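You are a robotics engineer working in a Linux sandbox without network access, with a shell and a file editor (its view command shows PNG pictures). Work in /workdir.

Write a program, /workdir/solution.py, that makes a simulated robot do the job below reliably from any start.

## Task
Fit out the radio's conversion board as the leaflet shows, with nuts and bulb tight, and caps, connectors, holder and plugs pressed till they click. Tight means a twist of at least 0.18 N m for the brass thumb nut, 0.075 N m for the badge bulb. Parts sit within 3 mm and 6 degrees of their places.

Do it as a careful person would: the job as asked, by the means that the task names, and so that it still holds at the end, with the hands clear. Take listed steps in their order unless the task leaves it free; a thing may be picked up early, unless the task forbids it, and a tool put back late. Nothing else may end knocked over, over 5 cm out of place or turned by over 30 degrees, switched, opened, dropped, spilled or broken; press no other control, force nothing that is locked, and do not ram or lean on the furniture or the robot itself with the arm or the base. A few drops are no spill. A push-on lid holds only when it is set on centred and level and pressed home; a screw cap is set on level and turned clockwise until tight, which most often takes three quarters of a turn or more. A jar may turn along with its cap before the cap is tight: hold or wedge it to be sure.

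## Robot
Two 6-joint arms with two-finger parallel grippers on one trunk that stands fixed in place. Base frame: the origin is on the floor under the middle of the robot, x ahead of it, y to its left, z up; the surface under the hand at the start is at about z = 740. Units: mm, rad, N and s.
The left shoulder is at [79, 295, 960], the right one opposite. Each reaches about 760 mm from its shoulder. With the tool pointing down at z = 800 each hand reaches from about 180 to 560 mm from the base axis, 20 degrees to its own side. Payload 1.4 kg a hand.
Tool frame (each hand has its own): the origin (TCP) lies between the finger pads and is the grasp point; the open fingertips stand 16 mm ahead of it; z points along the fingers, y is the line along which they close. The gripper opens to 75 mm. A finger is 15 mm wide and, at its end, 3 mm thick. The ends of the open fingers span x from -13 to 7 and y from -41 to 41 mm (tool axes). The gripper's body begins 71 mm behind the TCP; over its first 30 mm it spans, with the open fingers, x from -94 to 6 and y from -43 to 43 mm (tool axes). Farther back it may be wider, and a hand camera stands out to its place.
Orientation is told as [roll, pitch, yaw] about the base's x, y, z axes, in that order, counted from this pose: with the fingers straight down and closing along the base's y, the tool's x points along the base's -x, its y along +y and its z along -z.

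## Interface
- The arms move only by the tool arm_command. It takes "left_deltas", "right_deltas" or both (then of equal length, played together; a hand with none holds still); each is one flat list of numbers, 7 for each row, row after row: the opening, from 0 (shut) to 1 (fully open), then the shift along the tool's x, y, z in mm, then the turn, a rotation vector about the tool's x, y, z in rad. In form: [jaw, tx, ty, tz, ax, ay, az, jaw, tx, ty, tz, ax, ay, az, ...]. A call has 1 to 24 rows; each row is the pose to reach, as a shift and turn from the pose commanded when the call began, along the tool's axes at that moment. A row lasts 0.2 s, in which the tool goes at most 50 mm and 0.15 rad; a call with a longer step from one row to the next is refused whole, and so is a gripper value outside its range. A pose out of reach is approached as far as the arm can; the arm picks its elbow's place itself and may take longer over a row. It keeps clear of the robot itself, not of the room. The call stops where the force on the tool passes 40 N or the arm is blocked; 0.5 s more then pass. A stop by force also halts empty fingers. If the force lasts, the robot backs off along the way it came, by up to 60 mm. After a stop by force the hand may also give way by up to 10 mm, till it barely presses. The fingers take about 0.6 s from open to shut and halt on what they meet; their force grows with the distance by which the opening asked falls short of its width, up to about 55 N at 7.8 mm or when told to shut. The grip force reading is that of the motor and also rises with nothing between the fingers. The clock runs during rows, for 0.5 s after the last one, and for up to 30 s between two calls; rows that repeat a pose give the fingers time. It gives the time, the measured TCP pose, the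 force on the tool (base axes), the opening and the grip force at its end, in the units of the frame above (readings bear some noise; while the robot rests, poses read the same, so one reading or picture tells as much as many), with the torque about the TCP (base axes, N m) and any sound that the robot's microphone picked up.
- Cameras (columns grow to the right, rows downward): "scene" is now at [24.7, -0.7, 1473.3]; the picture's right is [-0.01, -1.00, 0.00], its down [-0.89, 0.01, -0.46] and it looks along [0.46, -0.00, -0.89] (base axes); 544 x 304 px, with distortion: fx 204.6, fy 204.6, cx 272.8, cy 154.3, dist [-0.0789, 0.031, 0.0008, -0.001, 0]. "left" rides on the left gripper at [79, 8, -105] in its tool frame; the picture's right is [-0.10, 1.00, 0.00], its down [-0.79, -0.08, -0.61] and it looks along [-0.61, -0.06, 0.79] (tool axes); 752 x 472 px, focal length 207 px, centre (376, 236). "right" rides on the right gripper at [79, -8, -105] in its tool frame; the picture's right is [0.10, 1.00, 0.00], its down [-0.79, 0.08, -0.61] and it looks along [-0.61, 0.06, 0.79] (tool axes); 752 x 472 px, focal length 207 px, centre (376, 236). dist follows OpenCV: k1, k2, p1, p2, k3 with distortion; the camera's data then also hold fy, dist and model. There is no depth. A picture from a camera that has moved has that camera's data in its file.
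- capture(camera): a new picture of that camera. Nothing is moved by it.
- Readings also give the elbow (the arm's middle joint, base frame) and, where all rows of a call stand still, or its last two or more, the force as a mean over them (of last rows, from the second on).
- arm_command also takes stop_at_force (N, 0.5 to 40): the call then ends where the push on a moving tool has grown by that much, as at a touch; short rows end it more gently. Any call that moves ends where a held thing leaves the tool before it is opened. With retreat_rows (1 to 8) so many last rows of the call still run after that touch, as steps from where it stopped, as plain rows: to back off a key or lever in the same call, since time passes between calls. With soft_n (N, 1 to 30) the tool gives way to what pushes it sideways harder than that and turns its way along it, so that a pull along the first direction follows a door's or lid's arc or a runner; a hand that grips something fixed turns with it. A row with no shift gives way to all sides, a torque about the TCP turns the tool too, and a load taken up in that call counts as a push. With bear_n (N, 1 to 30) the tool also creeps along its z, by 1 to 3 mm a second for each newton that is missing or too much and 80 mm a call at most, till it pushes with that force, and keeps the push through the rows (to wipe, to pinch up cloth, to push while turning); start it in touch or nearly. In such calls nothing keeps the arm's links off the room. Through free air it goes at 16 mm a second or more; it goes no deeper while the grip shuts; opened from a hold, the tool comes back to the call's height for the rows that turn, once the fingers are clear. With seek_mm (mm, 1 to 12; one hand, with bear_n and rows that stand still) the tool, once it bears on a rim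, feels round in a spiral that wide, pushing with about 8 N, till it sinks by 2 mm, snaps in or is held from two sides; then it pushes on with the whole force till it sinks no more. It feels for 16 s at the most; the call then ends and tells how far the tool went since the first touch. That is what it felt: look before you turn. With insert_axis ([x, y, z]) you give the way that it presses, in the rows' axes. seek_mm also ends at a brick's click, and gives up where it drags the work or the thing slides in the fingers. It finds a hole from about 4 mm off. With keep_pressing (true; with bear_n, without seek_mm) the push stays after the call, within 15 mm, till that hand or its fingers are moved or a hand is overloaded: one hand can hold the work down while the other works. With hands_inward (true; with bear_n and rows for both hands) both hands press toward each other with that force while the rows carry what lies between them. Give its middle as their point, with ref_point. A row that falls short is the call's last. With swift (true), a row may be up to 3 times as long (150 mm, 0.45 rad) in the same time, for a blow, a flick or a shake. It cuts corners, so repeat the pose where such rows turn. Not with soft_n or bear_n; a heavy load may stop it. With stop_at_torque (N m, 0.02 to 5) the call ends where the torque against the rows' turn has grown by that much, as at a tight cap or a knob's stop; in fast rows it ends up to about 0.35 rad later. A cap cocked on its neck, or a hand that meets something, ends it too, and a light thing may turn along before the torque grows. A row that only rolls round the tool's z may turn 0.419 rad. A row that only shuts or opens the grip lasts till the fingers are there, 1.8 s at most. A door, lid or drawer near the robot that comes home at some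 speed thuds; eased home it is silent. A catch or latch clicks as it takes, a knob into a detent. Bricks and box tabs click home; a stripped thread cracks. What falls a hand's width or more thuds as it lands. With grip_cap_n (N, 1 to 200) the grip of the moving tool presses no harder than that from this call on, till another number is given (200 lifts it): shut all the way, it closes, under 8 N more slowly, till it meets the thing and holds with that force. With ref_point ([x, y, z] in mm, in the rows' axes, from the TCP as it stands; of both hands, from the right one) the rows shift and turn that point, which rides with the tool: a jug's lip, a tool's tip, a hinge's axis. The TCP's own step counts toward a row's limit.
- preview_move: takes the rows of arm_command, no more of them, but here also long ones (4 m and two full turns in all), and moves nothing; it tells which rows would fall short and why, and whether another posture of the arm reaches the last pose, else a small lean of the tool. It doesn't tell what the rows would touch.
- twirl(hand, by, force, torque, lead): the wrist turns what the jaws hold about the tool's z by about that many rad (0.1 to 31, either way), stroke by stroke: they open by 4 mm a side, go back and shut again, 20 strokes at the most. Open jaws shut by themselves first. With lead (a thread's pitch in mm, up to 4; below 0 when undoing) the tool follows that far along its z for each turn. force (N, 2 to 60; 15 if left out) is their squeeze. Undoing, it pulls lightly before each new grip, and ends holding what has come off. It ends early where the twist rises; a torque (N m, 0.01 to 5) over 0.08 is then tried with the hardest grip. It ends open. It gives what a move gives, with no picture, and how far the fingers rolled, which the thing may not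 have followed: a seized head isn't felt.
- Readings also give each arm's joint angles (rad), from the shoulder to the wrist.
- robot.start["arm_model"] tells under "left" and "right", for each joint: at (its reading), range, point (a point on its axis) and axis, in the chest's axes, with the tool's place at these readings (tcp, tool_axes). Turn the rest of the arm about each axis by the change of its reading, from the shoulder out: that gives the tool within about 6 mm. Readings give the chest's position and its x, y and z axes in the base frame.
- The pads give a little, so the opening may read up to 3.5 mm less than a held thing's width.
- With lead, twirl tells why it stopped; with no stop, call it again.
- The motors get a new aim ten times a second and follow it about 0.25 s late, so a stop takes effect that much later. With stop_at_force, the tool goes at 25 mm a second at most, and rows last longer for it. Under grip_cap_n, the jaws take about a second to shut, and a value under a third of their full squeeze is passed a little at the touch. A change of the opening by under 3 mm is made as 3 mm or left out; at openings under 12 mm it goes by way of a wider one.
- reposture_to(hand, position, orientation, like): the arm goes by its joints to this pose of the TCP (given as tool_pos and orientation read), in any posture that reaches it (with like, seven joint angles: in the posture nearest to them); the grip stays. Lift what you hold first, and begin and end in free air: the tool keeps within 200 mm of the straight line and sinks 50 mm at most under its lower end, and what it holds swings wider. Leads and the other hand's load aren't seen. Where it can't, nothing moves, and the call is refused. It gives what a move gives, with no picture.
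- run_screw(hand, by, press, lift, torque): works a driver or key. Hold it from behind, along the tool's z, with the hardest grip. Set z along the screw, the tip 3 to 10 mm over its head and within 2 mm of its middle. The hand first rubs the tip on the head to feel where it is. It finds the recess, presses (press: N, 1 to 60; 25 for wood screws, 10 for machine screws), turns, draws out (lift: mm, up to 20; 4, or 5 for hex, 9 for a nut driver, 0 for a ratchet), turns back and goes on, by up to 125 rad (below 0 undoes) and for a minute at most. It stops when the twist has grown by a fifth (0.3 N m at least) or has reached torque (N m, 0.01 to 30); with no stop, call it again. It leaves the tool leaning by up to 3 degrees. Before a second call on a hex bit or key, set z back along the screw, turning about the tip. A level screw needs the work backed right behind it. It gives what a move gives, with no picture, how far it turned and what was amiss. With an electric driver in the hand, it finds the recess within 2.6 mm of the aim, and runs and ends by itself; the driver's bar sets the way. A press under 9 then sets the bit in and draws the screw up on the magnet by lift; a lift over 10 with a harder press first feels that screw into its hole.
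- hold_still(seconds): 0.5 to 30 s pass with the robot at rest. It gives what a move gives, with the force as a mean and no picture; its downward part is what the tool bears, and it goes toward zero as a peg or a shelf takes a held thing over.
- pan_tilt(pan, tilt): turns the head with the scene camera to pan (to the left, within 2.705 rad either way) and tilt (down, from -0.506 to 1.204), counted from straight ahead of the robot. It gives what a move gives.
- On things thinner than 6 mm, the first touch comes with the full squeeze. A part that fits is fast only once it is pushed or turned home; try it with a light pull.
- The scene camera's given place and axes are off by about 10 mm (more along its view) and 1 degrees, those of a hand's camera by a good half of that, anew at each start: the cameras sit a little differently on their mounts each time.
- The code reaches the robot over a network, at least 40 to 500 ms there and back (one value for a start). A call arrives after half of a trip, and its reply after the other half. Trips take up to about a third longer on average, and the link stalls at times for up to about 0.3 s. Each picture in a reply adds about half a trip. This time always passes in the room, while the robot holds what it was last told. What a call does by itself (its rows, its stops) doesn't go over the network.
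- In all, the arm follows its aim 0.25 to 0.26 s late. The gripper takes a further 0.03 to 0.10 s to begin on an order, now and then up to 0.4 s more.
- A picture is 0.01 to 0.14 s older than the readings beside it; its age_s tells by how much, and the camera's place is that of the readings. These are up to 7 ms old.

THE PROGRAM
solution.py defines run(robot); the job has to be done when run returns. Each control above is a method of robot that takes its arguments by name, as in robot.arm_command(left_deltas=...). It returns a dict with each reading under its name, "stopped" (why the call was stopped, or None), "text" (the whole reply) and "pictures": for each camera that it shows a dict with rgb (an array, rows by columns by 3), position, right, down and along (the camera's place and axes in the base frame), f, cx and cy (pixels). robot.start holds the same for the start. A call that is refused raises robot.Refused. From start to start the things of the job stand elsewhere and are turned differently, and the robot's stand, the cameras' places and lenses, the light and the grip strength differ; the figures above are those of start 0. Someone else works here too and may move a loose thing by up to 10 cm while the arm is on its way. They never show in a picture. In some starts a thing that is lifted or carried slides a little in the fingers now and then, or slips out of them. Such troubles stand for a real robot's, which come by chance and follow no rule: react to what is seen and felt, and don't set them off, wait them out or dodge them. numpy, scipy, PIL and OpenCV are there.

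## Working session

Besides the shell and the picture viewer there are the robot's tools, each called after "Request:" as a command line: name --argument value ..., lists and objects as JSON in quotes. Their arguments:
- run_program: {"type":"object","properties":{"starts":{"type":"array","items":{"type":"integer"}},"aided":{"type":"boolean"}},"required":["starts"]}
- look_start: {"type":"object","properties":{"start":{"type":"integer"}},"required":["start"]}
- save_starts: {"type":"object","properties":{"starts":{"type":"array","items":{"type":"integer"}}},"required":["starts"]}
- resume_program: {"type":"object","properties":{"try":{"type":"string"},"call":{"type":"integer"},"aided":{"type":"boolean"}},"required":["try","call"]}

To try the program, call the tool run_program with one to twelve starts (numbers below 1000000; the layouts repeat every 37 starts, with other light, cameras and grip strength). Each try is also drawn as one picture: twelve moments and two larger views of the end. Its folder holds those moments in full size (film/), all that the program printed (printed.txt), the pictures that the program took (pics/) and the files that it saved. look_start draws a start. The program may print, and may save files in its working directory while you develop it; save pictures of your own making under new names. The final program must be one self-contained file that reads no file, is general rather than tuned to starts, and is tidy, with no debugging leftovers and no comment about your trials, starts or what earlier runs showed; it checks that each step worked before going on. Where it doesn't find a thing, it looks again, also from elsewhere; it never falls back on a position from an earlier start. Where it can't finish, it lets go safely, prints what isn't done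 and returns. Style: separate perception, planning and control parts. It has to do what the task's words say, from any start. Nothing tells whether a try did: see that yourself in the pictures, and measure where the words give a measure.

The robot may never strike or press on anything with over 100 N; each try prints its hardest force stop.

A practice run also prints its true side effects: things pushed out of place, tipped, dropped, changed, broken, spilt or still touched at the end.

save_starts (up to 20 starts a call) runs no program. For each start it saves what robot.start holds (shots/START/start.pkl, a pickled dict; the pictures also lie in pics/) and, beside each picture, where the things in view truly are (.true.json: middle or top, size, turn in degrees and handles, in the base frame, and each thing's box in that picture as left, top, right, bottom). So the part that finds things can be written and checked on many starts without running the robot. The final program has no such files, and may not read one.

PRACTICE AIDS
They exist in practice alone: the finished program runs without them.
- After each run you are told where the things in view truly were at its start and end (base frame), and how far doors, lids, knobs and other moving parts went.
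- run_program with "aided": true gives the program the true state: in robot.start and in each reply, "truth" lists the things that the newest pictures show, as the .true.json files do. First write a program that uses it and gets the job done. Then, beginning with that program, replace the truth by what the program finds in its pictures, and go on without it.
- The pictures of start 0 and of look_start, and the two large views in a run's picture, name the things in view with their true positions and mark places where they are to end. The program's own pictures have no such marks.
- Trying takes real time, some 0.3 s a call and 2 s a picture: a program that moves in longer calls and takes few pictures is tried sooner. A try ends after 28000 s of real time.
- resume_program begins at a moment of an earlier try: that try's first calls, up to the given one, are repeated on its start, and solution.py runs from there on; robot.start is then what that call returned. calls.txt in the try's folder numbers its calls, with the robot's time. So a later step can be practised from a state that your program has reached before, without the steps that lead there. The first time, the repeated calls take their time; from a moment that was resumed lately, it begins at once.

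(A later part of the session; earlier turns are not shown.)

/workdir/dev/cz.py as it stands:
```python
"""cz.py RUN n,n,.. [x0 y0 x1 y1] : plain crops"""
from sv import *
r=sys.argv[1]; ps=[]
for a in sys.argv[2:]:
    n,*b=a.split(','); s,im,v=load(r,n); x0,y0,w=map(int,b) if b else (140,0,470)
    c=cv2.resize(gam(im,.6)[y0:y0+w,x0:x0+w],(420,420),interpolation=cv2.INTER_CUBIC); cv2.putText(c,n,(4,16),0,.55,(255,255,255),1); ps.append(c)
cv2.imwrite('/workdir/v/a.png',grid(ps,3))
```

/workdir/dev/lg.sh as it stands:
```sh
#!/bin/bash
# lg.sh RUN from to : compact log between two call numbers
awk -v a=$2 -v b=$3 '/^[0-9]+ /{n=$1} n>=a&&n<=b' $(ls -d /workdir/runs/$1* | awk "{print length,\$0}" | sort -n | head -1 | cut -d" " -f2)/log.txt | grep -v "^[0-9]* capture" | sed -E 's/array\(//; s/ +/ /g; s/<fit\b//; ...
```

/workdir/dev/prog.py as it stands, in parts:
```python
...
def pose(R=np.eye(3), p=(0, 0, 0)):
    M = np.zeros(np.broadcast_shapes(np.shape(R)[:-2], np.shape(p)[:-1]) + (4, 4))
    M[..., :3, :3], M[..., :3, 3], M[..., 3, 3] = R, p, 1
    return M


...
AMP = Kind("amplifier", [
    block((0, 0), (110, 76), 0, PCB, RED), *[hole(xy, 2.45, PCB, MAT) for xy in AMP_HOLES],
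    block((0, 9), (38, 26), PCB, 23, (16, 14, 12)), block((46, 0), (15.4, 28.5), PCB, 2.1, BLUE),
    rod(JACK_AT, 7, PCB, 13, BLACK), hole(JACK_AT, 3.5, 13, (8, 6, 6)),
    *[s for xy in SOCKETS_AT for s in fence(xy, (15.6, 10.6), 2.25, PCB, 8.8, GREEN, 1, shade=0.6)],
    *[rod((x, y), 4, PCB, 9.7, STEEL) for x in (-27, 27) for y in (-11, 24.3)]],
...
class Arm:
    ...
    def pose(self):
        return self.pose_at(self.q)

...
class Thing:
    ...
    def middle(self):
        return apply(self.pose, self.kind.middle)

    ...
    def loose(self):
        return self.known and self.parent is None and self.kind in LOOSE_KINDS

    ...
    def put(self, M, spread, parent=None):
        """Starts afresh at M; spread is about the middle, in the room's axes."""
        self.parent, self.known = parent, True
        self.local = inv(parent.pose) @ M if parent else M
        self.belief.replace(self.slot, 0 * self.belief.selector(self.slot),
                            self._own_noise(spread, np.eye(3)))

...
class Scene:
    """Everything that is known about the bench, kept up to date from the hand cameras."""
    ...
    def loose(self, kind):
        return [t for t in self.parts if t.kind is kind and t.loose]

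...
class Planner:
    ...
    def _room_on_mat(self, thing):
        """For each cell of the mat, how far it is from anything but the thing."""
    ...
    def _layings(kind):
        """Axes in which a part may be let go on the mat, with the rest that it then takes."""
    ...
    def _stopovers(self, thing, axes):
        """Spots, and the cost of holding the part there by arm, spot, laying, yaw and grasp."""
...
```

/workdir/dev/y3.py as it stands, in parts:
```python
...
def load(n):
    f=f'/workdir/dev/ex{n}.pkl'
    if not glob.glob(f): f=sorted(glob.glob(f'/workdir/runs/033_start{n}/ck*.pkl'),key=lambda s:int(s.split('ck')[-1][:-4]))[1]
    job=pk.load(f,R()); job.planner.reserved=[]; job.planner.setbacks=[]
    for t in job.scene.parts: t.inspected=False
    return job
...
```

```bash
cd /workdir && dev/lg.sh 038_start124 440 700 110 | grep -v -E "fit (board|amp|spac|cap|term)|^ (at|seen)|screw" | head -150 | cut -c1-110; cat runs/038_start124/sum.txt | tail -3 | cut -c1-900
```

```text
440 655s l travel<lay<fetch 16 [422.9 224.7 857.3] F [2. -0.1 0. ]  gap 15.9 51.1
441 659s l travel<lay<fetch 15 [300.9 369.6 777.8] F [-0.2 0.1 1.4]  gap 15.9 51.2
443 660s l glide<lay<fetch 3 [301.2 366.4 761.4] F [-0.4 -0.1 2.5]  gap 15.9 50.8
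444 662s l glide<lay<fetch 3 [300.8 366. 759.1] F [-0.2 0.6 2.7]  gap 15.9 50.6
445 663s l open<let_go<lay 1 [300.7 365. 758.3] F [-1.23 -0.48 2.07]  gap 24.1 0.1
446 664s l glide<withdraw<let_go 4 [298.2 375.1 786.7] F [1.7 2.5 -2.9]  gap 24.1 0.0
448 668s l travel<observe<inspect 13 [327.7 431.2 783.4] F [-0.7 0. 2. ]  gap 74.7 0.1
 LEG terminal block [310. 354. 751.] left yaw -75 tilt -0 -> yaw -1 tilt -0 final lean -0.00 width 17
450 672s l travel<pick<fetch 13 [298. 394.3 865.2] F [3.3 0.7 -0.1]  gap 30.7 0.1
451 676s l travel<pick<fetch 13 [312.4 357.1 795.5] F [0.2 0.8 1.2]  gap 30.7 0.0
453 677s l glide<pick<fetch 2 [312.5 355.8 780.9] F [0.1 0. 1. ]  gap 30.7 0.1
454 678s l glide<pick<fetch 3 [312.7 357.2 766.4] F [-2.9 -0.4 1.5]  gap 30.7 0.0
456 680s l settle<pick<fetch 4 [314.5 355.8 765.7] F [-0.7 0.2 2.5]  gap 30.7 0.0
457 682s l close<pick<fetch 2 [313.3 355.5 764.3] F [1.73 0.26 -0.14]  gap 15.9 51.0
458 683s l glide<rise<pick 3 [313.9 355.9 788.9] F [-2. -1.6 -1.2]  gap 15.9 50.7
460 686s l travel<come_over 12 [423.9 19. 851.2] F [-6.7 5.6 -0.9]  gap 15.9 51.0
462 688s l glide<come_over 4 [425.3 18.7 818. ] F [4.6 -2.8 0.5]  gap 15.9 50.9
464 690s l glide 3 [427. 18.5 808.4] F [-6.4 4.2 0.1]  gap 15.9 51.1
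466 691s l settle 4 [426.1 18.8 805.5] F [-0.5 0.7 -1.1]  gap 15.9 50.8
467 693s l settle 4 [426.2 18.5 805.5] F [-1.6 1.6 0.9]  gap 15.9 51.1
468 694s l settle 4 [426.8 17.5 808.6] F [0.7 0.3 1.4]  gap 15.9 51.1
469 696s l settle 4 [427.3 18.5 806.7] F [-8.2 5.6 0.6]  gap 15.9 50.6
470 697s l glide 3 [426.6 18.9 797.9] F [4. -3.1 -0.2]  gap 15.9 51.3
471 698s l press 4 [427.9 19.6 796.2] F [-6.28 3.74 1.08]  gap 15.9 51.0
472 700s l press 4 [427.9 19.7 795. ] F [-5.9 3.87 5.54]  gap 15.9 51.6
473 701s l press 4 [428.4 19.9 793.5] F [2.02 -1.84 10.16]  gap 15.9 51.0 heard: snap
474 702s l press 2 [427. 18.2 795.5] F [1.3 -1. 1.1]  gap 15.9 51.5
475 703s l open<let_go 1 [428. 19.5 794.8] F [-2.83 1.72 0.58]  gap 24.1 0.1
476 705s l glide<withdraw<let_go 4 [427.2 20.3 824.3] F [-0.9 -0.2 -2.3]  gap 24.1 0.1
 RESTS [-0.55 -0.13 1.01 0.66 0.2 0.22] 
CHECKPOINT 477
STEP fit 11 power supply
478 709s l travel<observe<cord_by 17 [530.6 298.8 833.7] F [4.1 2.1 -0.2]  gap 74.7 0.1
 CORD False
 LEG power supply [547. 246. 756.] left yaw 45 tilt 35 -> yaw -91 tilt 35 final lean 0.00 width 43
480 714s l travel<pick<fetch 14 [535.1 233.4 801.9] F [-4.4 1.6 1.4]  gap 56.6 0.2
 fit power supply 301 0.88 8 [1. 0.9 -1.2 -0.4 0.1 -0.1]
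482 715s l glide<pick<fetch 3 [536.1 239.4 785.9] F [-0.4 0.4 2. ]  gap 56.6 0.0
483 716s l glide<pick<fetch 3 [535.9 238.4 768.8] F [-0.5 0.1 2.3]  gap 56.6 0.0
 fit power supply 323 0.87 7 [0.5 0.2 -0.3 -0.5 0. -0.2]
485 718s l close<pick<fetch 2 [535.6 238.3 768.1] F [-2.37 0.8 1.77]  gap 42.5 50.8
486 719s l glide<rise<pick 3 [532.2 239.5 787.2] F [0.1 0.3 -4.6]  gap 42.5 50.9
 fit power supply 324 0.82 0 [0.6 0.6 -0.1 0.1 0.1 -0.2]
 LEAD IN
488 723s l travel<come_over 17 [521.4 228.4 871.6] F [-7.5 1.7 -2. ]  gap 42.5 50.7
489 727s l travel<come_over 16 [533.4 213.4 869.5] F [-9.4 0.5 -2.8]  gap 42.5 50.9
490 731s l travel<come_over 16 [558.3 183.8 816.9] F [-0.5 0.1 -0.8]  gap 42.5 50.4
491 733s l travel<come_over 7 [550.2 49.6 853.4] F [7.6 -2.6 -1.2]  gap 42.5 50.6
 fit power supply 322 0.87 1 [-0. -0.7 -0.1 0.2 -0. -0.1]
493 735s l glide<come_over 5 [557.4 54.5 805.6] F [-2.4 0.6 -1.2]  gap 42.5 50.7
 fit power supply 322 0.79 0 [-0.1 -0.8 -0.3 -0. 0. -0. ]
495 737s l glide 4 [553.6 50.4 793. ] F [-7. 1.7 -1.6]  gap 42.5 50.4
 fit power supply 324 0.81 0 [-0. -0.5 -0.1 0.1 -0. -0. ]
497 739s l settle 4 [554.3 51.3 794.2] F [-1.9 1.2 -1.4]  gap 42.5 51.1
498 740s l glide 4 [554.4 50.2 783.7] F [-8.4 1.6 0.9]  gap 42.5 51.4
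 fit power supply 279 0.83 1 [-0.1 -0.5 -0.1 0.1 -0. 0. ]
500 742s l open<let_go 1 [556.7 49.6 783.4] F [0.9 0.15 0.77]  gap 50.7 0.0
501 743s l glide<withdraw<let_go 4 [558.3 58. 810.9] F [-1. -0.9 -2. ]  gap 50.7 0.0
 fit power supply 276 0.87 4 [0.5 -2.4 -1.5 -0. 0.2 0.1]
 RESTS [1.5 0.58 -1.16 -0.15 -0.02 0.07] 
CHECKPOINT 502
STEP clear_cord 11 power supply
503 747s l travel<observe<cord_by 15 [472.9 -16. 851.6] F [0.5 -0.3 1.5]  gap 74.7 0.1
 CORD False
505 752s l travel<observe<search 19 [471.4 96.2 838.8] F [2.8 -1.3 0.3]  gap 74.7 0.0
506 757s l travel<observe<search 19 [550.8 148.9 796.8] F [-0.2 -0.7 1.5]  gap 74.7 0.1
CHECKPOINT 507
STEP fit 12 clamp bar
508 760s l travel<observe<cord_by 9 [378.7 358.7 801.2] F [3.2 2.4 -1. ]  gap 74.7 0.1
 CORD False
 LEG clamp bar [371. 307. 746.] left yaw 60 tilt 25 -> yaw -1 tilt 25 final lean -0.00 width 22
510 764s l travel<pick<fetch 10 [366.6 302.3 788.5] F [-0.6 0.2 1.5]  gap 35.5 0.0
 fit clamp bar 142 0.92 3 [-0.1 -0.3 1. -0. 0. -0.1]
512 765s l glide<pick<fetch 2 [367.8 305.1 773.9] F [-0.1 0. 2.1]  gap 35.5 0.1
513 766s l glide<pick<fetch 3 [367.5 306.7 758.9] F [-3.4 -1.3 6.9]  gap 35.5 0.3
 fit clamp bar 148 0.83 2 [-0. 0. 0.4 -0.1 0.1 -0.4]
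515 768s l close<pick<fetch 2 [367.2 306.4 758.9] F [-2.81 -0.14 5.25]  gap 21.1 37.8
516 770s l glide<rise<pick 3 [366.5 308.1 781.7] F [1.6 -0.4 -2.8]  gap 21.1 38.4
 fit clamp bar 118 0.79 9 [-0.8 -0.6 1.2 -0.7 0.2 -1.1]
518 773s l travel<come_over 13 [545.4 31.6 849.6] F [1.7 -0.3 1.8]  gap 21.1 38.3
 fit clamp bar 117 0.93 2 [-0.6 0.1 0.5 0. -0.1 -0.4]
520 774s l glide<come_over 1 [546.4 33.9 849. ] F [5.7 -2.8 -0.3]  gap 21.1 38.6
 fit clamp bar 120 0.94 2 [-1.4 0.1 0.9 0. 0. -0.4]
522 776s l glide 3 [545.5 32.4 840.7] F [3.2 -2. 1.2]  gap 21.1 38.2
 fit clamp bar 120 0.96 1 [-1.3 0.1 0.8 0. 0. -0.2]
524 777s l settle 4 [546.6 30.6 841.1] F [-6.4 3.8 -0.8]  gap 21.1 38.4
525 779s l settle 4 [544.7 32.2 838.7] F [5.1 -3.1 0.6]  gap 21.1 38.4
526 780s l settle 4 [544.9 31.7 840.7] F [4.7 -3.1 0.2]  gap 21.1 38.6
527 782s l glide 4 [546.8 31.7 830.7] F [2.8 -2.3 0.6]  gap 21.1 38.2
528 783s l glide 5 [547. 31.7 810.1] F [-0.2 -0.1 1.1]  gap 21.1 38.7
 fit clamp bar 109 0.78 3 [-2.6 0.2 1.6 -0. 0.2 -0.3]
530 785s l open<let_go 1 [547.1 30.4 809.1] F [1.61 -1.64 1.85]  gap 30.0 0.1
531 786s l glide<withdraw<let_go 4 [541.4 30.5 837.3] F [2.5 -1.6 -0.8]  gap 30.0 0.0
 fit clamp bar 135 0.79 7 [-2.8 -0.4 2.4 -0.2 1.1 0.1]
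 RESTS [0.55 -1.86 1.6 -1.02 -0.25 0.08] 
CHECKPOINT 532
STEP fit 13 thumb nut
 REVIEW plug [427. 450. 746.]
533 790s l travel<observe<inspect 15 [475.5 510.7 788.4] F [-0.5 1.2 2.3]  gap 75.1 0.0
535 794s l travel<observe<cord_by 15 [316.2 100.8 782.7] F [0.1 -0.5 1.9]  gap 75.1 0.0
 CORD False
 LEG thumb nut [276. 104. 748.] left yaw -105 tilt 30 -> yaw -31 tilt 30 final lean -0.00 width 26
537 801s l travel<pick<fetch 19 [278.9 105.7 790.6] F [-0.1 -0.6 2.6]  gap 40.0 0.0
 fit thumb nut 69 0.78 1 [0.1 -0.5 -0.4 0.7 0.1 0.3]
539 802s l glide<pick<fetch 2 [280.4 105.6 776.3] F [-0.3 -0.7 1.6]  gap 40.0 0.1
540 804s l glide<pick<fetch 3 [281. 104.9 762. ] F [-0.8 -0.5 2.1]  gap 40.0 0.0
 fit thumb nut 72 0.74 1 [-0.1 0.2 0.2 0.6 0.1 -0. ]
542 805s l close<pick<fetch 2 [280.3 105. 761.1] F [0.09 -0.06 0.88]  gap 24.4 40.0
543 806s l glide<rise<pick 3 [278.2 106.2 784.3] F [0.4 0.3 -2.4]  gap 24.4 40.4
 fit thumb nut 56 0.96 2 [-0.7 -1.8 0. 0.1 0.6 -0. ]
545 810s l travel<come_over 15 [579.7 32.8 852.6] F [1.6 -0.5 0.2]  gap 24.4 40.1
 fit thumb nut 56 0.72 0 [0. -0. 0. -0.2 -0.2 0. ]
547 812s l glide<come_over 1 [580.9 34. 852.2] F [2.2 -1. -0.3]  gap 24.4 40.5
 fit thumb nut 56 0.72 0 [-0.4 0.3 0.3 -0.2 -0.1 0. ]
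549 813s l glide 3 [581.6 34.4 844.6] F [0.3 -0.8 1.3]  gap 24.4 40.8
 fit thumb nut 56 0.73 0 [-0.1 0.1 0.1 -0.3 -0.2 0. ]
551 815s l settle 4 [580.4 34.6 840.5] F [-4. 1.8 -1.3]  gap 24.4 40.4
552 817s l settle 4 [581.1 34.8 843.8] F [1. -0.5 0.1]  gap 24.4 40.2
553 818s l settle 4 [580.8 35.1 842.1] F [-1.8 0.8 -0.8]  gap 24.4 40.1
554 820s l glide 4 [581.9 34.5 833.2] F [-0.3 0.1 1.2]  gap 24.4 40.6
555 821s l glide 2 [581.7 34.4 829.3] F [5.3 -3.2 4.8]  gap 24.4 40.3
 fit thumb nut 56 0.83 0 [-0.9 0.6 0.6 -0.2 -0.3 0. ]
557 822s l open<let_go 1 [581.2 34.6 826.6] F [4.48 -2.64 1.01]  gap 33.3 0.0
558 823s l glide<withdraw<let_go 4 [575.2 37.6 854. ] F [1.1 -0.2 -1.7]  gap 33.3 0.1
 fit thumb nut 69 0.85 1 [-0.5 -0. 1.4 -0.5 -0.9 -0. ]
 RESTS [0.14 -0.26 6.58 -0. -0.55 -0. ] 
CHECKPOINT 559
STEP run_down 13 thumb nut
 STROKE left 16 yaw 29 tilt 40
 SCREWED False 4.37
CHECKPOINT 629
STEP fit 14 thumb nut
630 983s l travel<observe<search 13 [436. 199. 793.8] F [-1.8 1.4 1.3]  gap 74.7 0.0
632 985s l travel<observe<search 4 [381. 204.7 790.8] F [0.9 -0.7 1.3]  gap 74.7 0.2
634 988s l travel<observe<search 5 [480.2 274.2 794.1] F [-1.3 0.8 1.5]  gap 74.7 0.1
636 991s l travel<observe<search 6 [458.9 143.5 798.5] F [3.3 -2.6 -2.2]  gap 74.7 0.1
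638 994s l travel<observe<search 5 [394.8 203.3 793.2] F [1.5 -1.3 -0.5]  gap 74.7 0.1
640 996s l travel<observe<search 5 [437.1 323.7 861.5] F [1.2 -0.2 -1.9]  gap 74.7 0.0
642 999s l travel<observe<search 6 [552.2 204.9 868.7] F [-5.6 3.3 0. ]  gap 74.7 0.0
 REVIEW cap [244. 140. 746.]
644 1003s l travel<observe<inspect 12 [265.2 66.8 786.1] F [0.1 0.5 2.5]  gap 74.7 0.0
646 1007s l travel<observe<search 13 [326.8 29.4 863.2] F [-1.6 5.1 1.1]  gap 74.7 0.0
648 1011s l park<travel<observe 13 [397.4 300.6 930.5] F [-0.5 -0.1 -1.1]  gap 74.7 0.1
649 1014s l park<travel<observe 13 [280.7 490.4 997.6] F [-1. -1.6 -2.3]  gap 74.7 0.0
650 1017s r travel<observe<search 14 [451.8 -320.5 940.9] F [0. 0.9 1. ]  gap 74.7 0.1
651 1021s r travel<observe<search 14 [449.3 6.3 864.8] F [-2.9 -2.7 1.2]  gap 74.7 0.1
653 1024s r travel<observe<search 6 [340.6 -77.5 861.2] F [2.6 4.3 -1.8]  gap 74.7 0.0
655 1028s r travel<observe<search 6 [402.6 -249. 861.1] F [3.3 1.5 0.6]  gap 74.7 0.1
657 1030s r travel<observe<search 6 [551. -256.6 863.9] F [-5.5 -1.4 -0.3]  gap 74.7 0.0
659 1033s r travel<observe<search 6 [434.7 -370.7 857.6] F [1.1 0.7 -0.2]  gap 74.7 0.0
fit 19 bulb 1103 l
tighten 19 bulb 1145 2.62
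cpu 183 calls 1186 left [14]
```

```bash
cd /workdir/dev && ls ../runs/038_start124/st | grep jpg | sort -n | awk -F. '($1>475&&$1<512)||($1>628&&$1<645)||($1>835&&$1<1000){printf $1" "}'; python cz.py 038_start124 479 481 507 631 633 639; grep "14 thumb" ../runs/038_start124/sum.txt | cut -c200-900
```

```text
477 479 481 484 487 492 494 496 499 502 504 507 509 511 631 633 635 637 639 641 643 840 842 844 846 848 850 852 854 856 858 860 863 866 868 870 872 876 881 885 889 893 899 904 908 913 916 918 920 922 924 926 928 931 935 937 958 977 986 989 992 994 996 998 : no thumb nut is to be found] r r s m m m m m m [896: the thumb nut does not go in] l [908: the thumb nut is not where it was] s [931: the thumb nut is not where it was]
```

View /workdir/v/a.png

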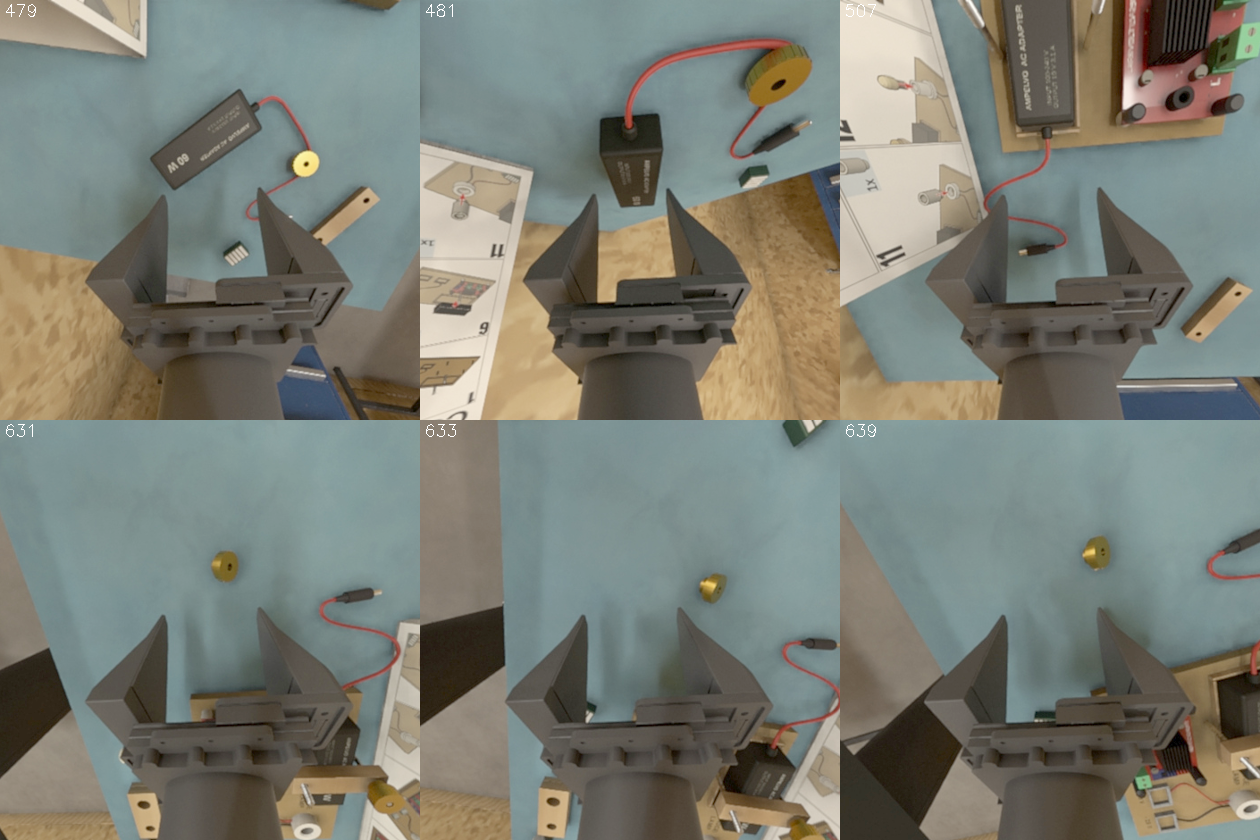

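```bash
cd /workdir && dev/lg.sh 038_start115 181 275 130 | grep -v -E "fit (board)|^ (at|seen)|glide|open<" | head -70; echo; dev/lg.sh 038_start115 368 470 130 | grep -E "LEG|HAUL|TROUBLE|REVIEW"
```

```text
 fit spacer 40 0.79 0 [0.9 0.3 0. -0.1 0.3 0. ]
 RESTS [0.14 -0.45 0.41 0.04 0.08 -0. ] 
CHECKPOINT 181
STEP fit 4 amplifier
 LEG amplifier [713. -181. 751.] right yaw -0 tilt 50 askew 57.5 lean 0.00 axis [1. -0.05 -0. ]
182 306s r travel<pick<fetch 13 [703. -185. 797.9] F [-2.3 -0.8 2.2]  gap 57.7 0.2
 fit amplifier 532 0.70 6 [-1.2 4. 0.3 -0.1 -0.3 -0. ]
 fit amplifier 482 0.72 6 [-0.5 -1.9 0.8 0. -0.3 -0.1]
187 311s r close<pick<fetch 2 [701.4 -182.3 763.6] F [-1.33 -0.24 1.54]  gap 37.2 49.8
 fit amplifier 455 0.66 0 [0.6 0.5 0.6 0.2 -0.2 0.6]
 fit amplifier 455 0.66 0 [0.5 0.5 0.6 0.2 -0.2 0.6]
 fit amplifier 455 0.66 0 [0.6 0.5 0.6 0.2 -0.2 0.6]
190 315s r travel<lay<fetch 11 [603.8 -220.4 782.5] F [-0.6 -0.1 1.3]  gap 37.2 49.8
 fit amplifier 455 0.69 0 [0.1 0.1 -0.1 -0. -0. -0.1]
 fit amplifier 493 0.73 2 [0.4 1.3 1.2 -0. -0.2 -0. ]
 LEG amplifier [610. -205. 752.] right yaw -40 tilt 36 askew 40.0 lean 0.00 axis [0.04 -1. 0. ]
197 326s r travel<pick<fetch 17 [607.1 -207.6 795.5] F [1.5 0.3 1.7]  gap 40.0 0.1
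 fit amplifier 748 0.71 1 [0.3 0.1 -0.1 -0.1 0.2 -0.1]
 fit amplifier 645 0.68 1 [-0.2 0.2 0.1 -0. 0.2 -0.2]
202 330s r close<pick<fetch 2 [606.6 -210.3 762.1] F [-6.36 -2.23 1.55]  gap 25.4 49.8
 fit amplifier 662 0.64 1 [1.9 1.5 0.1 -0.2 0.4 -1.4]
 fit amplifier 662 0.64 1 [1.9 1.5 0.1 -0.2 0.4 -1.4]
 fit amplifier 662 0.64 1 [1.9 1.5 0.1 -0.2 0.4 -1.4]
205 336s r travel<lay<fetch 15 [614.5 -219.1 781.8] F [-1.3 0.6 -1.3]  gap 25.4 50.0
 fit amplifier 662 0.58 0 [0.3 0.3 -0.2 -0.1 -0. 0. ]
 fit amplifier 662 0.59 0 [0.3 0.3 -0.2 -0.1 -0. 0. ]
 fit amplifier 662 0.59 0 [0.3 0.3 -0.2 -0.1 -0. 0. ]
 fit amplifier 705 0.69 1 [0.3 0.7 1.1 -0.1 -0.2 0.2]
 LEG amplifier [609. -206. 752.] right yaw 30 tilt 34 askew 40.0 lean 0.00 axis [-0.02 -1. 0. ]
212 344s r travel<pick<fetch 3 [615.1 -213. 793.6] F [-7.3 0.3 1.9]  gap 40.3 0.2
 fit amplifier 738 0.71 0 [-0.2 -0.5 0.1 -0.1 0.1 -0. ]
 fit amplifier 632 0.68 2 [-0.4 -0.8 0.3 -0.2 0.1 -0.1]
217 349s r settle<pick<fetch 4 [614.3 -215.5 761.3] F [-0.6 0.2 0.7]  gap 40.3 0.1
218 351s r close<pick<fetch 2 [614.5 -216. 761.2] F [0.64 -0.18 1.22]  gap 25.4 50.3
 fit amplifier 671 0.61 1 [-1.2 2.1 0. -0.8 -0.3 0.9]
 fit amplifier 671 0.61 1 [-1.2 2.1 0. -0.8 -0.3 0.9]
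 fit amplifier 671 0.61 1 [-1.2 2.1 0. -0.8 -0.3 0.9]
221 354s r travel<lay<fetch 3 [614. -218.4 785.4] F [-0.5 -0.4 1.3]  gap 25.4 49.8
 fit amplifier 670 0.62 0 [-0. -0. -0. 0. 0. 0.]
 fit amplifier 670 0.62 0 [-0. -0. -0. 0.1 0. 0. ]
 fit amplifier 670 0.62 0 [-0. -0. -0. 0.1 0. 0. ]
 fit amplifier 731 0.71 2 [0.6 -0.7 1.1 -0.3 -0.2 -0.1]
 LEG amplifier [610. -206. 752.] right yaw 30 tilt 34 askew 40.0 lean -0.00 axis [-0.03 -1. 0. ]
228 362s r travel<pick<fetch 2 [614.6 -214.2 793.6] F [-4.5 -0.7 2.2]  gap 40.3 0.2
 fit amplifier 731 0.70 1 [-0.4 -0. 0.2 0.1 0.1 0. ]
 fit amplifier 644 0.67 3 [-0.3 -0.8 0.2 -0.1 0. -0.1]
233 367s r close<pick<fetch 2 [614.7 -215.1 760.2] F [1.72 -0.25 0.96]  gap 25.4 50.0
 fit amplifier 661 0.61 1 [-1.7 1.8 0. -0.8 -0.1 1.6]
 fit amplifier 661 0.61 1 [-1.7 1.8 0. -0.8 -0.1 1.6]
 fit amplifier 661 0.61 1 [-1.7 1.8 0. -0.8 -0.1 1.6]
236 370s r travel<lay<fetch 3 [615.7 -218.3 783.6] F [-2.9 -0.4 0.9]  gap 25.4 50.3
 fit amplifier 662 0.60 0 [-0. -0. -0. 0.1 0. -0. ]
 fit amplifier 662 0.60 0 [-0. -0. -0. 0.1 0. -0. ]
 fit amplifier 663 0.60 0 [-0. -0. -0. 0.1 0. -0. ]
 fit amplifier 735 0.70 2 [0.4 -0. 1.3 -0.1 -0.2 0. ]
 LEG amplifier [610. -205. 752.] right yaw 35 tilt 34 askew 40.0 lean -0.00 axis [0.03 -1. 0. ]
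243 378s r travel<pick<fetch 3 [616.2 -213.8 793.6] F [-3.8 -1. 1.1]  gap 40.3 0.1
 fit amplifier 756 0.71 1 [-0.5 0.3 -0.2 0. 0. -0.2]
 fit amplifier 639 0.66 1 [-0.1 -0.3 0.1 -0.2 0.1 -0. ]
248 383s r close<pick<fetch 2 [615.2 -214.7 760.8] F [-1.44 -0.23 0.91]  gap 25.4 49.4
 fit amplifier 668 0.58 1 [-0.9 2.5 0.4 -0.8 -0.4 -1.1]
 fit amplifier 668 0.58 1 [-0.9 2.5 0.4 -0.8 -0.4 -1.1]
 fit amplifier 668 0.58 1 [-0.9 2.5 0.4 -0.8 -0.4 -1.1]
251 386s r travel<lay<fetch 3 [615.6 -217.9 782.6] F [-8. -0.7 0. ]  gap 25.4 50.1
 fit amplifier 667 0.59 0 [0. 0. -0. 0. 0. 0.]
 fit amplifier 667 0.59 0 [0.1 0. -0. 0. 0. 0. ]
 fit amplifier 667 0.59 0 [0.1 0. -0.1 0. 0. 0. ]
 fit amplifier 725 0.70 1 [0.4 -0.8 1. -0.1 -0.2 0.1]
 LEG amplifier [610. -205. 752.] right yaw 30 tilt 34 askew 40.0 lean 0.00 axis [-0.03 -1. 0. ]
258 393s r travel<pick<fetch 3 [614.5 -214.3 794.1] F [-2. -1.1 -0.2]  gap 40.3 0.1

 LEG amplifier [610. -204. 752.] right yaw 130 tilt -20 askew 48.75 lean -0.00 axis [1. -0.05 0. ]
 TROUBLE move stopped: stopped in row 1 (right hand): the held thing left the tool; the commanded pose is now the measured one
 REVIEW cap [402. -93. 746.]
 REVIEW cap [432. -165. 746.]
 REVIEW cap [411. -34. 746.]
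 REVIEW cap [642. -179. 746.]
 REVIEW cap [643. -178. 746.]
 REVIEW cap [642. -179. 746.]
 REVIEW cap [643. -178. 746.]
 REVIEW cap [642. -178. 746.]
 LEG amplifier [609. -206. 751.] right yaw 40 tilt 30 -> yaw -15 tilt 30 [485. -70. 740.] width 26
 LEG amplifier [485. -70. 752.] left yaw -15 tilt 30 -> yaw 89 tilt 30 final lean -0.00 width 26
 LEG cap [411. -34. 746.] left yaw -79 tilt 40 -> yaw 104 tilt -50 final lean -0.00 width 12
```

```bash
cd /workdir && dev/lg.sh 038_start118 166 235 130 | grep -v -E "fit (board)|^ (at|seen)|open<" | head -90
```

```text
 fit spacer 38 0.86 1 [0.9 -0.3 -0. -0.4 0.6 -0. ]
 RESTS [0.41 0.71 0.44 -0.19 -0.07 0. ] 
CHECKPOINT 166
STEP fit 4 amplifier
167 301s r travel<observe<inspect 16 [714.2 -205.9 820.1] F [-3.6 -1. 3.3]  gap 74.9 0.0
169 303s r travel<observe<inspect 2 [704.2 -203.6 817.7] F [9.5 1.6 -1.7]  gap 74.9 0.1
 LEG drag [771. -206. 751.] right [28. 11. 7.] tilt 65.0 room 0.10108854293124196
171 309s r travel<drag<bring_near 18 [781.2 -196.2 808. ] F [0.5 0.7 0.6]  gap 74.9 0.1
172 313s r close<drag<bring_near 2 [781.2 -195.3 808.2] F [-2.34 -0.37 1.12]  gap 0.0 7.4
 fit amplifier 734 0.77 4 [-0.8 -0.9 1.6 -0.3 -0.2 0. ]
174 316s r glide<drag<bring_near 4 [780.4 -196.3 785.1] F [-4.2 -0.3 1.4]  gap 0.0 6.5
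 fit amplifier 713 0.76 2 [-0.1 -0.1 0.4 -0.2 -0. 0.1]
176 318s r glide<drag<bring_near 3 [780. -196.9 771.6] F [-7.9 -0.7 3. ]  gap 0.0 7.7
177 319s r glide<drag<bring_near 4 [780.3 -197.1 760.4] F [-10.4 -0.4 4.6]  gap 0.0 7.4
178 324s r glide<drag<bring_near 20 [741.5 -212.4 765.4] F [5.5 3. -1.3]  gap 0.0 7.5
179 326s r glide<rise<drag 5 [741.9 -212.4 804.4] F [7.9 1.4 -3.6]  gap 0.0 6.9
180 330s r travel<observe<drag 16 [713.1 -218.6 859.6] F [-5.1 -0.6 -0.9]  gap 74.9 0.0
 DRAGGED True [751. -212. 751.]
182 333s r travel<observe<inspect 2 [713.7 -217.9 850.8] F [-10. -0.7 0.9]  gap 74.9 0.0
 LEG drag [751. -212. 751.] right [50. 30. 7.] tilt 65.0 room 0.0742477302028094
184 338s r travel<drag<bring_near 16 [784.5 -186.4 802.8] F [-8.8 -1.1 2.6]  gap 74.9 0.1
185 343s r close<drag<bring_near 2 [785. -184.8 804.4] F [-3.52 -0.64 1.21]  gap 0.0 9.9
 fit amplifier 892 0.81 2 [-0.1 -1.3 1.5 0.1 -0.3 -0. ]
187 345s r glide<drag<bring_near 3 [784.1 -184.4 784. ] F [-9.8 -1.8 4.2]  gap 0.0 10.3
 fit amplifier 828 0.77 1 [0.1 -0.4 0.5 -0.1 0. 0.1]
189 347s r glide<drag<bring_near 3 [784.9 -185.8 773.1] F [-6.7 -0.9 2.5]  gap 0.0 9.6
190 349s r glide<drag<bring_near 4 [783.3 -185.6 759.2] F [-6.7 -2. 2.9]  gap 0.0 9.7
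191 354s r glide<drag<bring_near 21 [747.1 -208.2 761.8] F [1.1 2.6 -0.3]  gap 0.0 9.7
192 356s r glide<rise<drag 4 [746.9 -207.5 799.6] F [3.5 0.9 -3. ]  gap 0.0 10.4
193 360s r travel<observe<drag 17 [699.5 -215.8 825.3] F [7. 0.3 -0.8]  gap 74.9 0.1
 DRAGGED False [750. -213. 752.]
 TROUBLE the amplifier has rolled away
196 363s r glide<recover<do 1 [700.1 -216.9 825.4] F [-0.2 -0.9 -1.1]  gap 74.9 0.1
197 367s r park<travel<observe 15 [275.5 -476. 998.8] F [2.4 -1. -0.3]  gap 74.9 0.1
198 370s l travel<observe<reclaim 12 [474.2 154.2 858.4] F [-5.6 0.5 0.9]  gap 74.9 0.1
200 374s l park<travel<observe 12 [278.3 468.5 997.1] F [1.9 2.1 -0.3]  gap 74.9 0.0
201 378s r travel<observe<search 15 [690.9 -210.4 891.8] F [-9.7 -2.8 -0.4]  gap 74.9 0.0
203 384s r travel<observe<search 20 [611.6 -308.8 801.9] F [5.3 -0.1 -0.4]  gap 74.9 0.0
205 391s r travel<observe<search 20 [659.5 -141.1 899.2] F [-6. -3. -1.3]  gap 74.9 0.1
207 394s r travel<observe<inspect 4 [677.6 -200.4 922.2] F [0. 0.3 0.2]  gap 74.9 0.1
209 397s r travel<observe<inspect 4 [689.4 -217.5 905. ] F [-3.4 -0.1 1.6]  gap 74.9 0.1
 LEG drag [744. -220. 751.] right [70. -19. 7.] tilt 65.0 room 0.044651359054612184
211 402s r travel<drag<bring_near 16 [793.5 -227. 802.2] F [-0.9 0.3 1.7]  gap 74.9 0.1
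212 406s r close<drag<bring_near 2 [794.5 -227.9 801.9] F [-4.1 -0.37 1.42]  gap 0.0 13.7
 fit amplifier 1225 0.71 5 [2.2 2.7 0.3 -0.1 -0.1 0.3]
214 409s r glide<drag<bring_near 4 [795.7 -229.4 780.5] F [5.1 -0.2 -2. ]  gap 0.0 14.1
 fit amplifier 1223 0.67 8 [0.3 -0.1 2.2 -0.1 -0.1 0.1]
216 411s r glide<drag<bring_near 3 [795.8 -230. 769.7] F [-8.2 -2.3 3.2]  gap 0.0 13.8
217 413s r glide<drag<bring_near 4 [800.5 -229.4 768.3] F [3.1 -0.1 4.2]  gap 0.0 13.7
218 416s r glide<drag<bring_near 12 [780.4 -222.6 759.4] F [3.7 -0.1 -2. ]  gap 0.0 14.0
219 419s r glide<drag<bring_near 12 [754.3 -216.2 759.8] F [6.2 0.2 -2.5]  gap 0.0 13.9
220 421s r glide<rise<drag 4 [754.7 -217.9 796. ] F [0. -0.5 -3. ]  gap 0.0 13.4
221 425s r travel<observe<drag 16 [674.5 -226.4 895.4] F [6.8 1. 0. ]  gap 74.9 0.1
 DRAGGED True [741. -214. 751.]
223 428s r travel<observe<inspect 2 [671.4 -210.4 915.9] F [-1.5 -0.9 -2.5]  gap 74.9 0.0
225 430s r travel<observe<inspect 2 [685.1 -215.6 908.5] F [-10.1 -1.3 -0.4]  gap 74.9 0.1
 LEG amplifier [739. -220. 751.] right yaw 39 tilt 54 askew 57.5 lean -0.08 axis [1. -0.04 -0.08]
227 434s r travel<pick<fetch 8 [716.1 -225.7 790.2] F [-8.8 1.2 1.2]  gap 59.1 0.0
 fit amplifier 515 0.74 12 [1.7 3.3 0.4 -0. -0.4 0.3]
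 fit amplifier 515 0.74 4 [1.8 3.4 0.3 0. -0.4 0.3]
229 436s r glide<pick<fetch 2 [720.3 -224.8 777.4] F [-10. 0.8 1.7]  gap 59.1 0.0
230 438s r glide<pick<fetch 3 [718.1 -225. 758.2] F [9.2 0.8 -2.5]  gap 59.1 0.1
 fit amplifier 396 0.67 2 [0.8 -0.4 3.1 0.2 -0.6 -0. ]
232 441s r settle<pick<fetch 4 [718.7 -223.2 761.6] F [-3.4 0.5 0.7]  gap 59.1 0.1
233 442s r close<pick<fetch 2 [718.8 -224.5 761.2] F [1.64 0.08 0.37]  gap 38.1 50.4
234 444s r glide<rise<pick 3 [717.9 -224.3 781.4] F [1.6 0.1 -2.4]  gap 38.1 50.8
 fit amplifier 418 0.59 2 [-1.4 0.6 -1.3 3.7 3. 2.2]
 fit amplifier 417 0.59 2 [-1.4 0.6 -1.3 3.7 3. 2.2]
 fit amplifier 417 0.59 2 [-1.4 0.6 -1.3 3.7 3. 2.2]
```

```bash
cd /workdir/dev && cat c10.py; cat pk.py; cat harness.py | head -150
```

```text
from harness import *
import glob
class R: start=None; n=0
for run in sys.argv[1:]:
  cks=sorted(glob.glob(f'/workdir/runs/{run}/ck*.pkl'),key=lambda f:int(f.split('ck')[-1][:-4]))
  job=pk.load(cks[1],R()); sc=job.scene; pl=job.planner; pl.reserved=[]; print(run,sc.board.pose[:2,3].round())
  for i,p in enumerate(job.places):
    if not sc.loose(p.kind): sc.spare(p.kind).put(p.kind.resting(p.kind.rests[0],(500,-350)),Scene.AT_REST)
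    t=sc.loose(p.kind)[0]
    try:
        l=pl.next_leg(t,p.pose); 
        g=grasps_of(p.kind); goals=spins(p.kind,p.pose); put,end=pl._holds(t,goals[:,None]@g.tool,0,RELEASE_PLAY,p.kind.entry+p.kind.approach,p.kind.tilt_cost)
        print(i,p.kind.name,'put %.2f'%put.min(),'final' if l.lean is not None else 'haul' if l.width is None else 'via',end='; ')
    except Trouble as e: print(i,'TROUBLE',e)
    t.put(p.pose,[1,1,1,.01,.01,.01],p.host); p.part=t
    if p.kind is PLUG: pl.reserved=[CORD_ARCH]
  print()
import pickle,prog
KN={v.name:v for v in vars(prog).values() if isinstance(v,prog.Kind)}
class P(pickle.Pickler):
    def persistent_id(s,o): return o.name if isinstance(o,prog.Kind) else '#robot' if getattr(type(o),'IS_ROBOT',0) else None
def save(o,f):
    with open(f,'wb') as h: P(h).dump(o)
def load(f,robot=None):
    class U(pickle.Unpickler):
        def persistent_load(s,n): return robot if n=='#robot' else KN[n]
    return U(open(f,'rb')).load()
"""dev wrapper: logging, checkpoints"""
import sys,os,time,pickle,inspect
sys.path.insert(0,'/workdir/dev')
import prog,pk
from prog import *
np.set_printoptions(precision=2,suppress=True,linewidth=200)
LOG=open('log.txt','w',buffering=1)
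def log(*a): print(*a,file=LOG)
class Rob:
    IS_ROBOT=1
    def __init__(s,robot,n=0): s.r=robot; s.n=n; s.start=robot.start; s.Refused=robot.Refused; s.last=robot.start; s.recs=[]
    def __getattr__(s,name):
        def f(**kw):
            who=[fr.function for fr in inspect.stack(0)[1:11] if fr.function not in('_send','w','run','f','follow','trace','attempt','_listen','act')]
            try: r=getattr(s.r,name)(**kw)
            except s.Refused as e: s.n+=1; log(s.n,name,'REFUSED',e); raise
            s.n+=1; s.last=r; h='left' if 'left_deltas' in kw or kw.get('hand')=='left' else 'right'
            if name in('arm_command','twirl'):
                extra=[l for l in r['text'].split('\n') if not l.startswith(('left_','right_','chest','head','clock','left joints','right joints'))]
                log(s.n,f"{r['clock']:.0f}s",h[0],'<'.join(who[:3]),len(kw.get(h+'_deltas',[]))//7,np.array(r[h+'_tool_pos']),'F',np.array(r.get(h+'_mean force',r[h+'_force'])),'M',np.array(r[h+'_moment']),'gap',r[h+'_finger_gap'],r[h+'_grip_force'],*extra)
            else: log(s.n,name,kw,'<'.join(who[1:4]))
            if 'truth' in r: s.truth=r['truth']
            return r
        return f
def wrap(cls,name,after):
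    g=getattr(cls,name)
    def w(*a,**k):
        r=g(*a,**k); after(r,*a,**k); return r
    setattr(cls,name,w)
D=np.array([1,1,1,1/DEG,1/DEG,1/DEG])
_ms=Scene.measure
def measure(sc,v,t,*a,**k):
    f,ad=_ms(sc,v,t,*a,**k); fs=[fr.function for fr in inspect.stack(0)[1:4]]
    if not f or 'survey' in fs[:2] or '_settle' in fs or fs[1]=='track_around': return f,ad
    log('      fit',t.kind.name,f.count,f'{f.share:.2f} {f.surprise:.0f}',(f.move*D).round(1))
    def adopt():
        if fs[0]=='track_held' and a and a[0][2]: log('      SLID'); STAT.append('~')
        return ad()
    return f,adopt
Scene.measure=measure
def _look(v,h):
    v.n=h.robot.n; h.robot.view=v
    os.makedirs('st',exist_ok=True)
    pickle.dump(dict(cam=v.camera,arm=h.arm.name,tool=h.arm.pose,gap=h.arm.gap,things=[(t.kind.name,t.pose,isinstance(t.parent,Arm)) for t in h.scene.things],f=v.f,c=v.centre),open(f'st/{v.n}.pkl','wb'))
    cv2.imwrite(f'st/{v.n}.jpg',(np.exp(v.log)-20).clip(0,255).astype('u1')[...,::-1],[cv2.IMWRITE_JPEG_QUALITY,97,cv2.IMWRITE_JPEG_SAMPLING_FACTOR,cv2.IMWRITE_JPEG_SAMPLING_FACTOR_444])
wrap(Hand,'look',_look)
def desc(T): return f'yaw {np.arctan2(-T[0,1],T[1,1])/DEG:.0f} tilt {tilt_of(T)/DEG:.0f}'
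def _leg(l,j,f,t,*a,**k):
    if l.width is None: STAT.append('H'); return log('  LEG',t.kind.name,t.middle.round(),l.arm.name,desc(l.start@l.grasp),'askew',l.gap,'lean %.2f'%(l.start@l.grasp)[2,1],'axis',l.grasp[:3,1].round(2))
    log('  LEG',t.kind.name,t.middle.round(),l.arm.name,desc(l.start@l.grasp),'->',desc(l.end@l.grasp),'final lean %.2f'%l.lean[2,1] if l.lean is not None else l.end[:3,3].round(),'width',l.width)
wrap(Job,'plan',_leg)
wrap(Planner,'lead_in',lambda r,*a: r and (log('   LEAD IN'),STAT.append('^')))
def ck(job,rob): pk.save(job,f'ck{rob.n}.pkl'); log('CHECKPOINT',rob.n)
def resume(robot,path):
    rob=Rob(robot,int(path.split('ck')[-1].split('.')[0])); return pk.load('/workdir/runs/'+path,rob),rob


CUR=[None]
def where(place,th): return untwist(inv(aligned(th.kind,place.pose,th.pose))@th.pose)*D
def _wh(r,h,*a,**k):
    p=CUR[0]
    if p is not None and h.held is not None and h.held.kind is p.kind and norm(h.held.pose[:3,3]-p.pose[:3,3])<45: log('      at',where(p,h.held).round(1))
wrap(Hand,'_send',_wh)
wrap(Fitter,'_sight',lambda r,f,h,p: log('      seen',where(p,h.held).round(1),'slid',(untwist(h.held.local@h.leg.grasp,h.held.local[:3,3])*D)[[0,2,4]].round(1),'sd',np.sqrt(np.linalg.eigvalsh(h.held.doubt(p.host,h.held.pose[:3,3])[:2,:2])).round(1),tru(f.robot,f.scene,h.held)))
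KEY={'spacer':'spacer','amplifier':'amplifier','cap':'cap','terminal block':'terminal','power supply':'supply','clamp bar':'bar','thumb nut':'nut','plug':'plug','lever connector':'lever','lamp holder':'holder','bulb':'bulb'}
def tru(rob,sc,th):
    T=getattr(rob,'__dict__').get('truth')
    if not T: return ''
    T=T if isinstance(T,list) else T.get('things',[])
    for b in T:
        if b['name']=='conversion board': rob.tb=b
    b=rob.__dict__.get('tb'); c=[t for t in T if KEY[th.kind.name] in t['name']]
    if not b or not c: return 'truth -'
    B=pose(rot('z',b['yaw']*DEG),(*b['centre'][:2],740)); mine=inv(sc.board.pose)@th.pose; W=B@mine; m=apply(W,th.kind.middle)
    t=min(c,key=lambda t:norm(t['centre']-m)); dy=(t['yaw']-np.arctan2(W[1,0],W[0,0])/DEG+90)%180-90
    return f"TRUE-err {((t['centre']-m)@B[:3,:3]).round(1)} tilt {t['tilt']} ({np.arccos(min(W[2,2],1))/DEG:.0f})"+(f' dyaw {dy:.0f}' if th.kind.turns else '')
wrap(RimSearch,'missed',lambda r,s,at: (log('   MISSED',at,'next',s.aim),STAT.append('m')))
wrap(Job,'confirm',lambda r,j,p: log('   RESTS',where(p,p.part),tru(j.fitter.robot,j.scene,p.part)))
wrap(Planner,'stroke',lambda r,*a: log('  STROKE',r[0].name,len(r[1]),desc(a[2]@r[1][0])))
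wrap(Fitter,'screw',lambda r,f,p,n: (log('   SCREWED',r,round(p.turns,2)),STAT.append(f'{p.turns:.2f}')))
wrap(Fitter,'press_home',lambda r,f,p,*a: (log('   POKED',r),STAT.append(f'poke{r:d}')))
wrap(Fitter,'lay',lambda *a: STAT.append('l'))
wrap(Fitter,'drag',lambda r,f,t,*a: (STAT.append('D'),log('   DRAGGED',t.known,t.middle.round())))
wrap(Fitter,'cord_by',lambda r,f,t: (r and STAT.append('CORD'),log('   CORD',r)))
wrap(Planner,'drag',lambda r,p,t: r and log('  LEG drag',t.middle.round(),r[0].name,(apply(r[1],(0,0,15))-t.middle).round(),'tilt',(np.arccos(-r[1][2,2])/DEG).round(),'room',r[0].reach(r[1])[1]))
wrap(Fitter,'search',lambda *a: STAT.append('s'))
_rv=Fitter.review
def review(f,things):
    def g():
        for t in things:
            if not t.inspected: STAT.append('r'); log('   REVIEW',t.kind.name,t.middle.round())
            yield t
    return _rv(f,g())
Fitter.review=review
STAT=[]; SUM=open('sum.txt','w',buffering=1)
_att=Job.attempt
def attempt(job,action,*args):
    rob=job.fitter.robot; p=args[0] if args and isinstance(args[0],Place) else None; CUR[0]=p; name=action.__name__+(f' {job.places.index(p)} {p.kind.name}' if p else ' '+args[0].name if args else ''); n0=rob.n; STAT.clear()
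    log('STEP',name)
    def act(*a):
        try: return action(*a)
        except Trouble as t: log('   TROUBLE',t); STAT.append(f'[{rob.n}: {str(t)[:70]}]'); raise
    try: return _att(job,act,*args)
    finally:
        if rob.n>n0: print(name,n0,*STAT,file=SUM); ck(job,rob)
Job.attempt=attempt
def start(): return int(os.getcwd().split('start')[-1])
def do(job,which,first=True):
    try:
        if first: job.attempt(job.fitter.find_board); job.attempt(job.fitter.explore); print('missing',[k.name for k in job.scene.missing()],file=SUM)
        if first=='g':
            job.attempt(job.complete)
            for action,*p in job.steps():
                if action==job.gather:
                    with suppress(Trouble): job.attempt(action,*p)
        dep={4:[0,1,2,3],5:[4],6:[4],7:[4],8:[4],9:[4],10:[4],12:[11],13:[12],14:[12],15:[4,11],19:[18]}; bad=set()
        for action,*p in job.steps():
            if not p or action==job.gather: continue
            p=p[0]; i=job.places.index(p)
            if action==job.clear_cord:
                if 11 in which and 11 not in bad and not job.places[12].part:
                    with suppress(Trouble): job.attempt(action,p)
                continue
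            if i in bad or bad&set(dep.get(i,[])): bad.add(i); continue
            if i in which and not (p.done and not p.kind.thread):
                try: job.attempt(action,p)
                except Trouble as t: print('FAILED',i,t); print('FAILED',i,file=SUM); bad.add(i)
    except Trouble as t: print('stopped',t)
    for h in job.fitter.hands.values(): job.fitter.park(h)
    print('cpu',round(time.process_time()),'calls',job.fitter.robot.n,'left',[i for i,p in enumerate(job.places) if not p.done and i in which],file=SUM)
```

```bash
cd /workdir/dev && cat > c11.py <<'E'
from harness import *
class R: start=None; n=0
job=pk.load('/workdir/runs/038_start115/ck181.pkl',R()); sc=job.scene; pl=job.planner
print(sc.board.pose[:2,3].round(),[(t.kind.name,*t.middle[:2].round()) for t in sc.parts if t.loose])
t=sc.loose(AMP)[0]; M=t.pose.copy(); M[:2,3]=(610,-205); t.put(M,Scene.AT_REST)
room=pl._room_on_mat(t)
im=np.dstack([sc.mat*120,(room>0)*120,np.clip(room*3,0,255)]).astype('u1')[::-1,::-1]
cv2.imwrite('/workdir/v/a.png',cv2.resize(im,None,fx=4,fy=4,interpolation=0))
rests,axes,settles,risk=pl._layings(AMP)
spots,stop=pl._stopovers(t,axes); print(spots, np.isfinite(stop).any((2,4)).sum(-1))
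E
python c11.py
```

```text
[555. 128.] [('cap', np.float64(411.0), np.float64(-35.0)), ('stand', np.float64(413.0), np.float64(62.0)), ('lever connector', np.float64(372.0), np.float64(160.0)), ('lamp holder', np.float64(402.0), np.float64(309.0)), ('thumb nut', np.float64(400.0), np.float64(505.0)), ('plug', np.float64(594.0), np.float64(467.0)), ('power supply', np.float64(670.0), np.float64(343.0)), ('thumb nut', np.float64(400.0), np.float64(223.0)), ('amplifier', np.float64(713.0), np.float64(-181.0)), ('clamp bar', np.float64(443.0), np.float64(400.0)), ('lever connector', np.float64(517.0), np.float64(547.0)), ('cap', np.float64(432.0), np.float64(-166.0)), ('bulb', np.float64(493.0), np.float64(-162.0)), ('terminal block', np.float64(370.0), np.float64(107.0)), ('cap', np.float64(401.0), np.float64(-94.0)), ('cap', np.float64(442.0), np.float64(-219.0)), ('terminal block', np.float64(521.0), np.float64(-260.0))]
[[ 560.  345.]
 [ 600. -205.]
 [ 560.  390.]
 [ 500.  460.]
 [ 600. -250.]
 [ 650.  -70.]
 [ 530.  425.]
 [ 515.  320.]
 [ 615. -160.]
 [ 555. -200.]
 [ 605.  400.]
 [ 470.  495.]] [[24  0 22  6  0  0  8  2  0  0  0  0]
 [ 0 24  0  0  6  2  0  0  0  0  0  0]]
```

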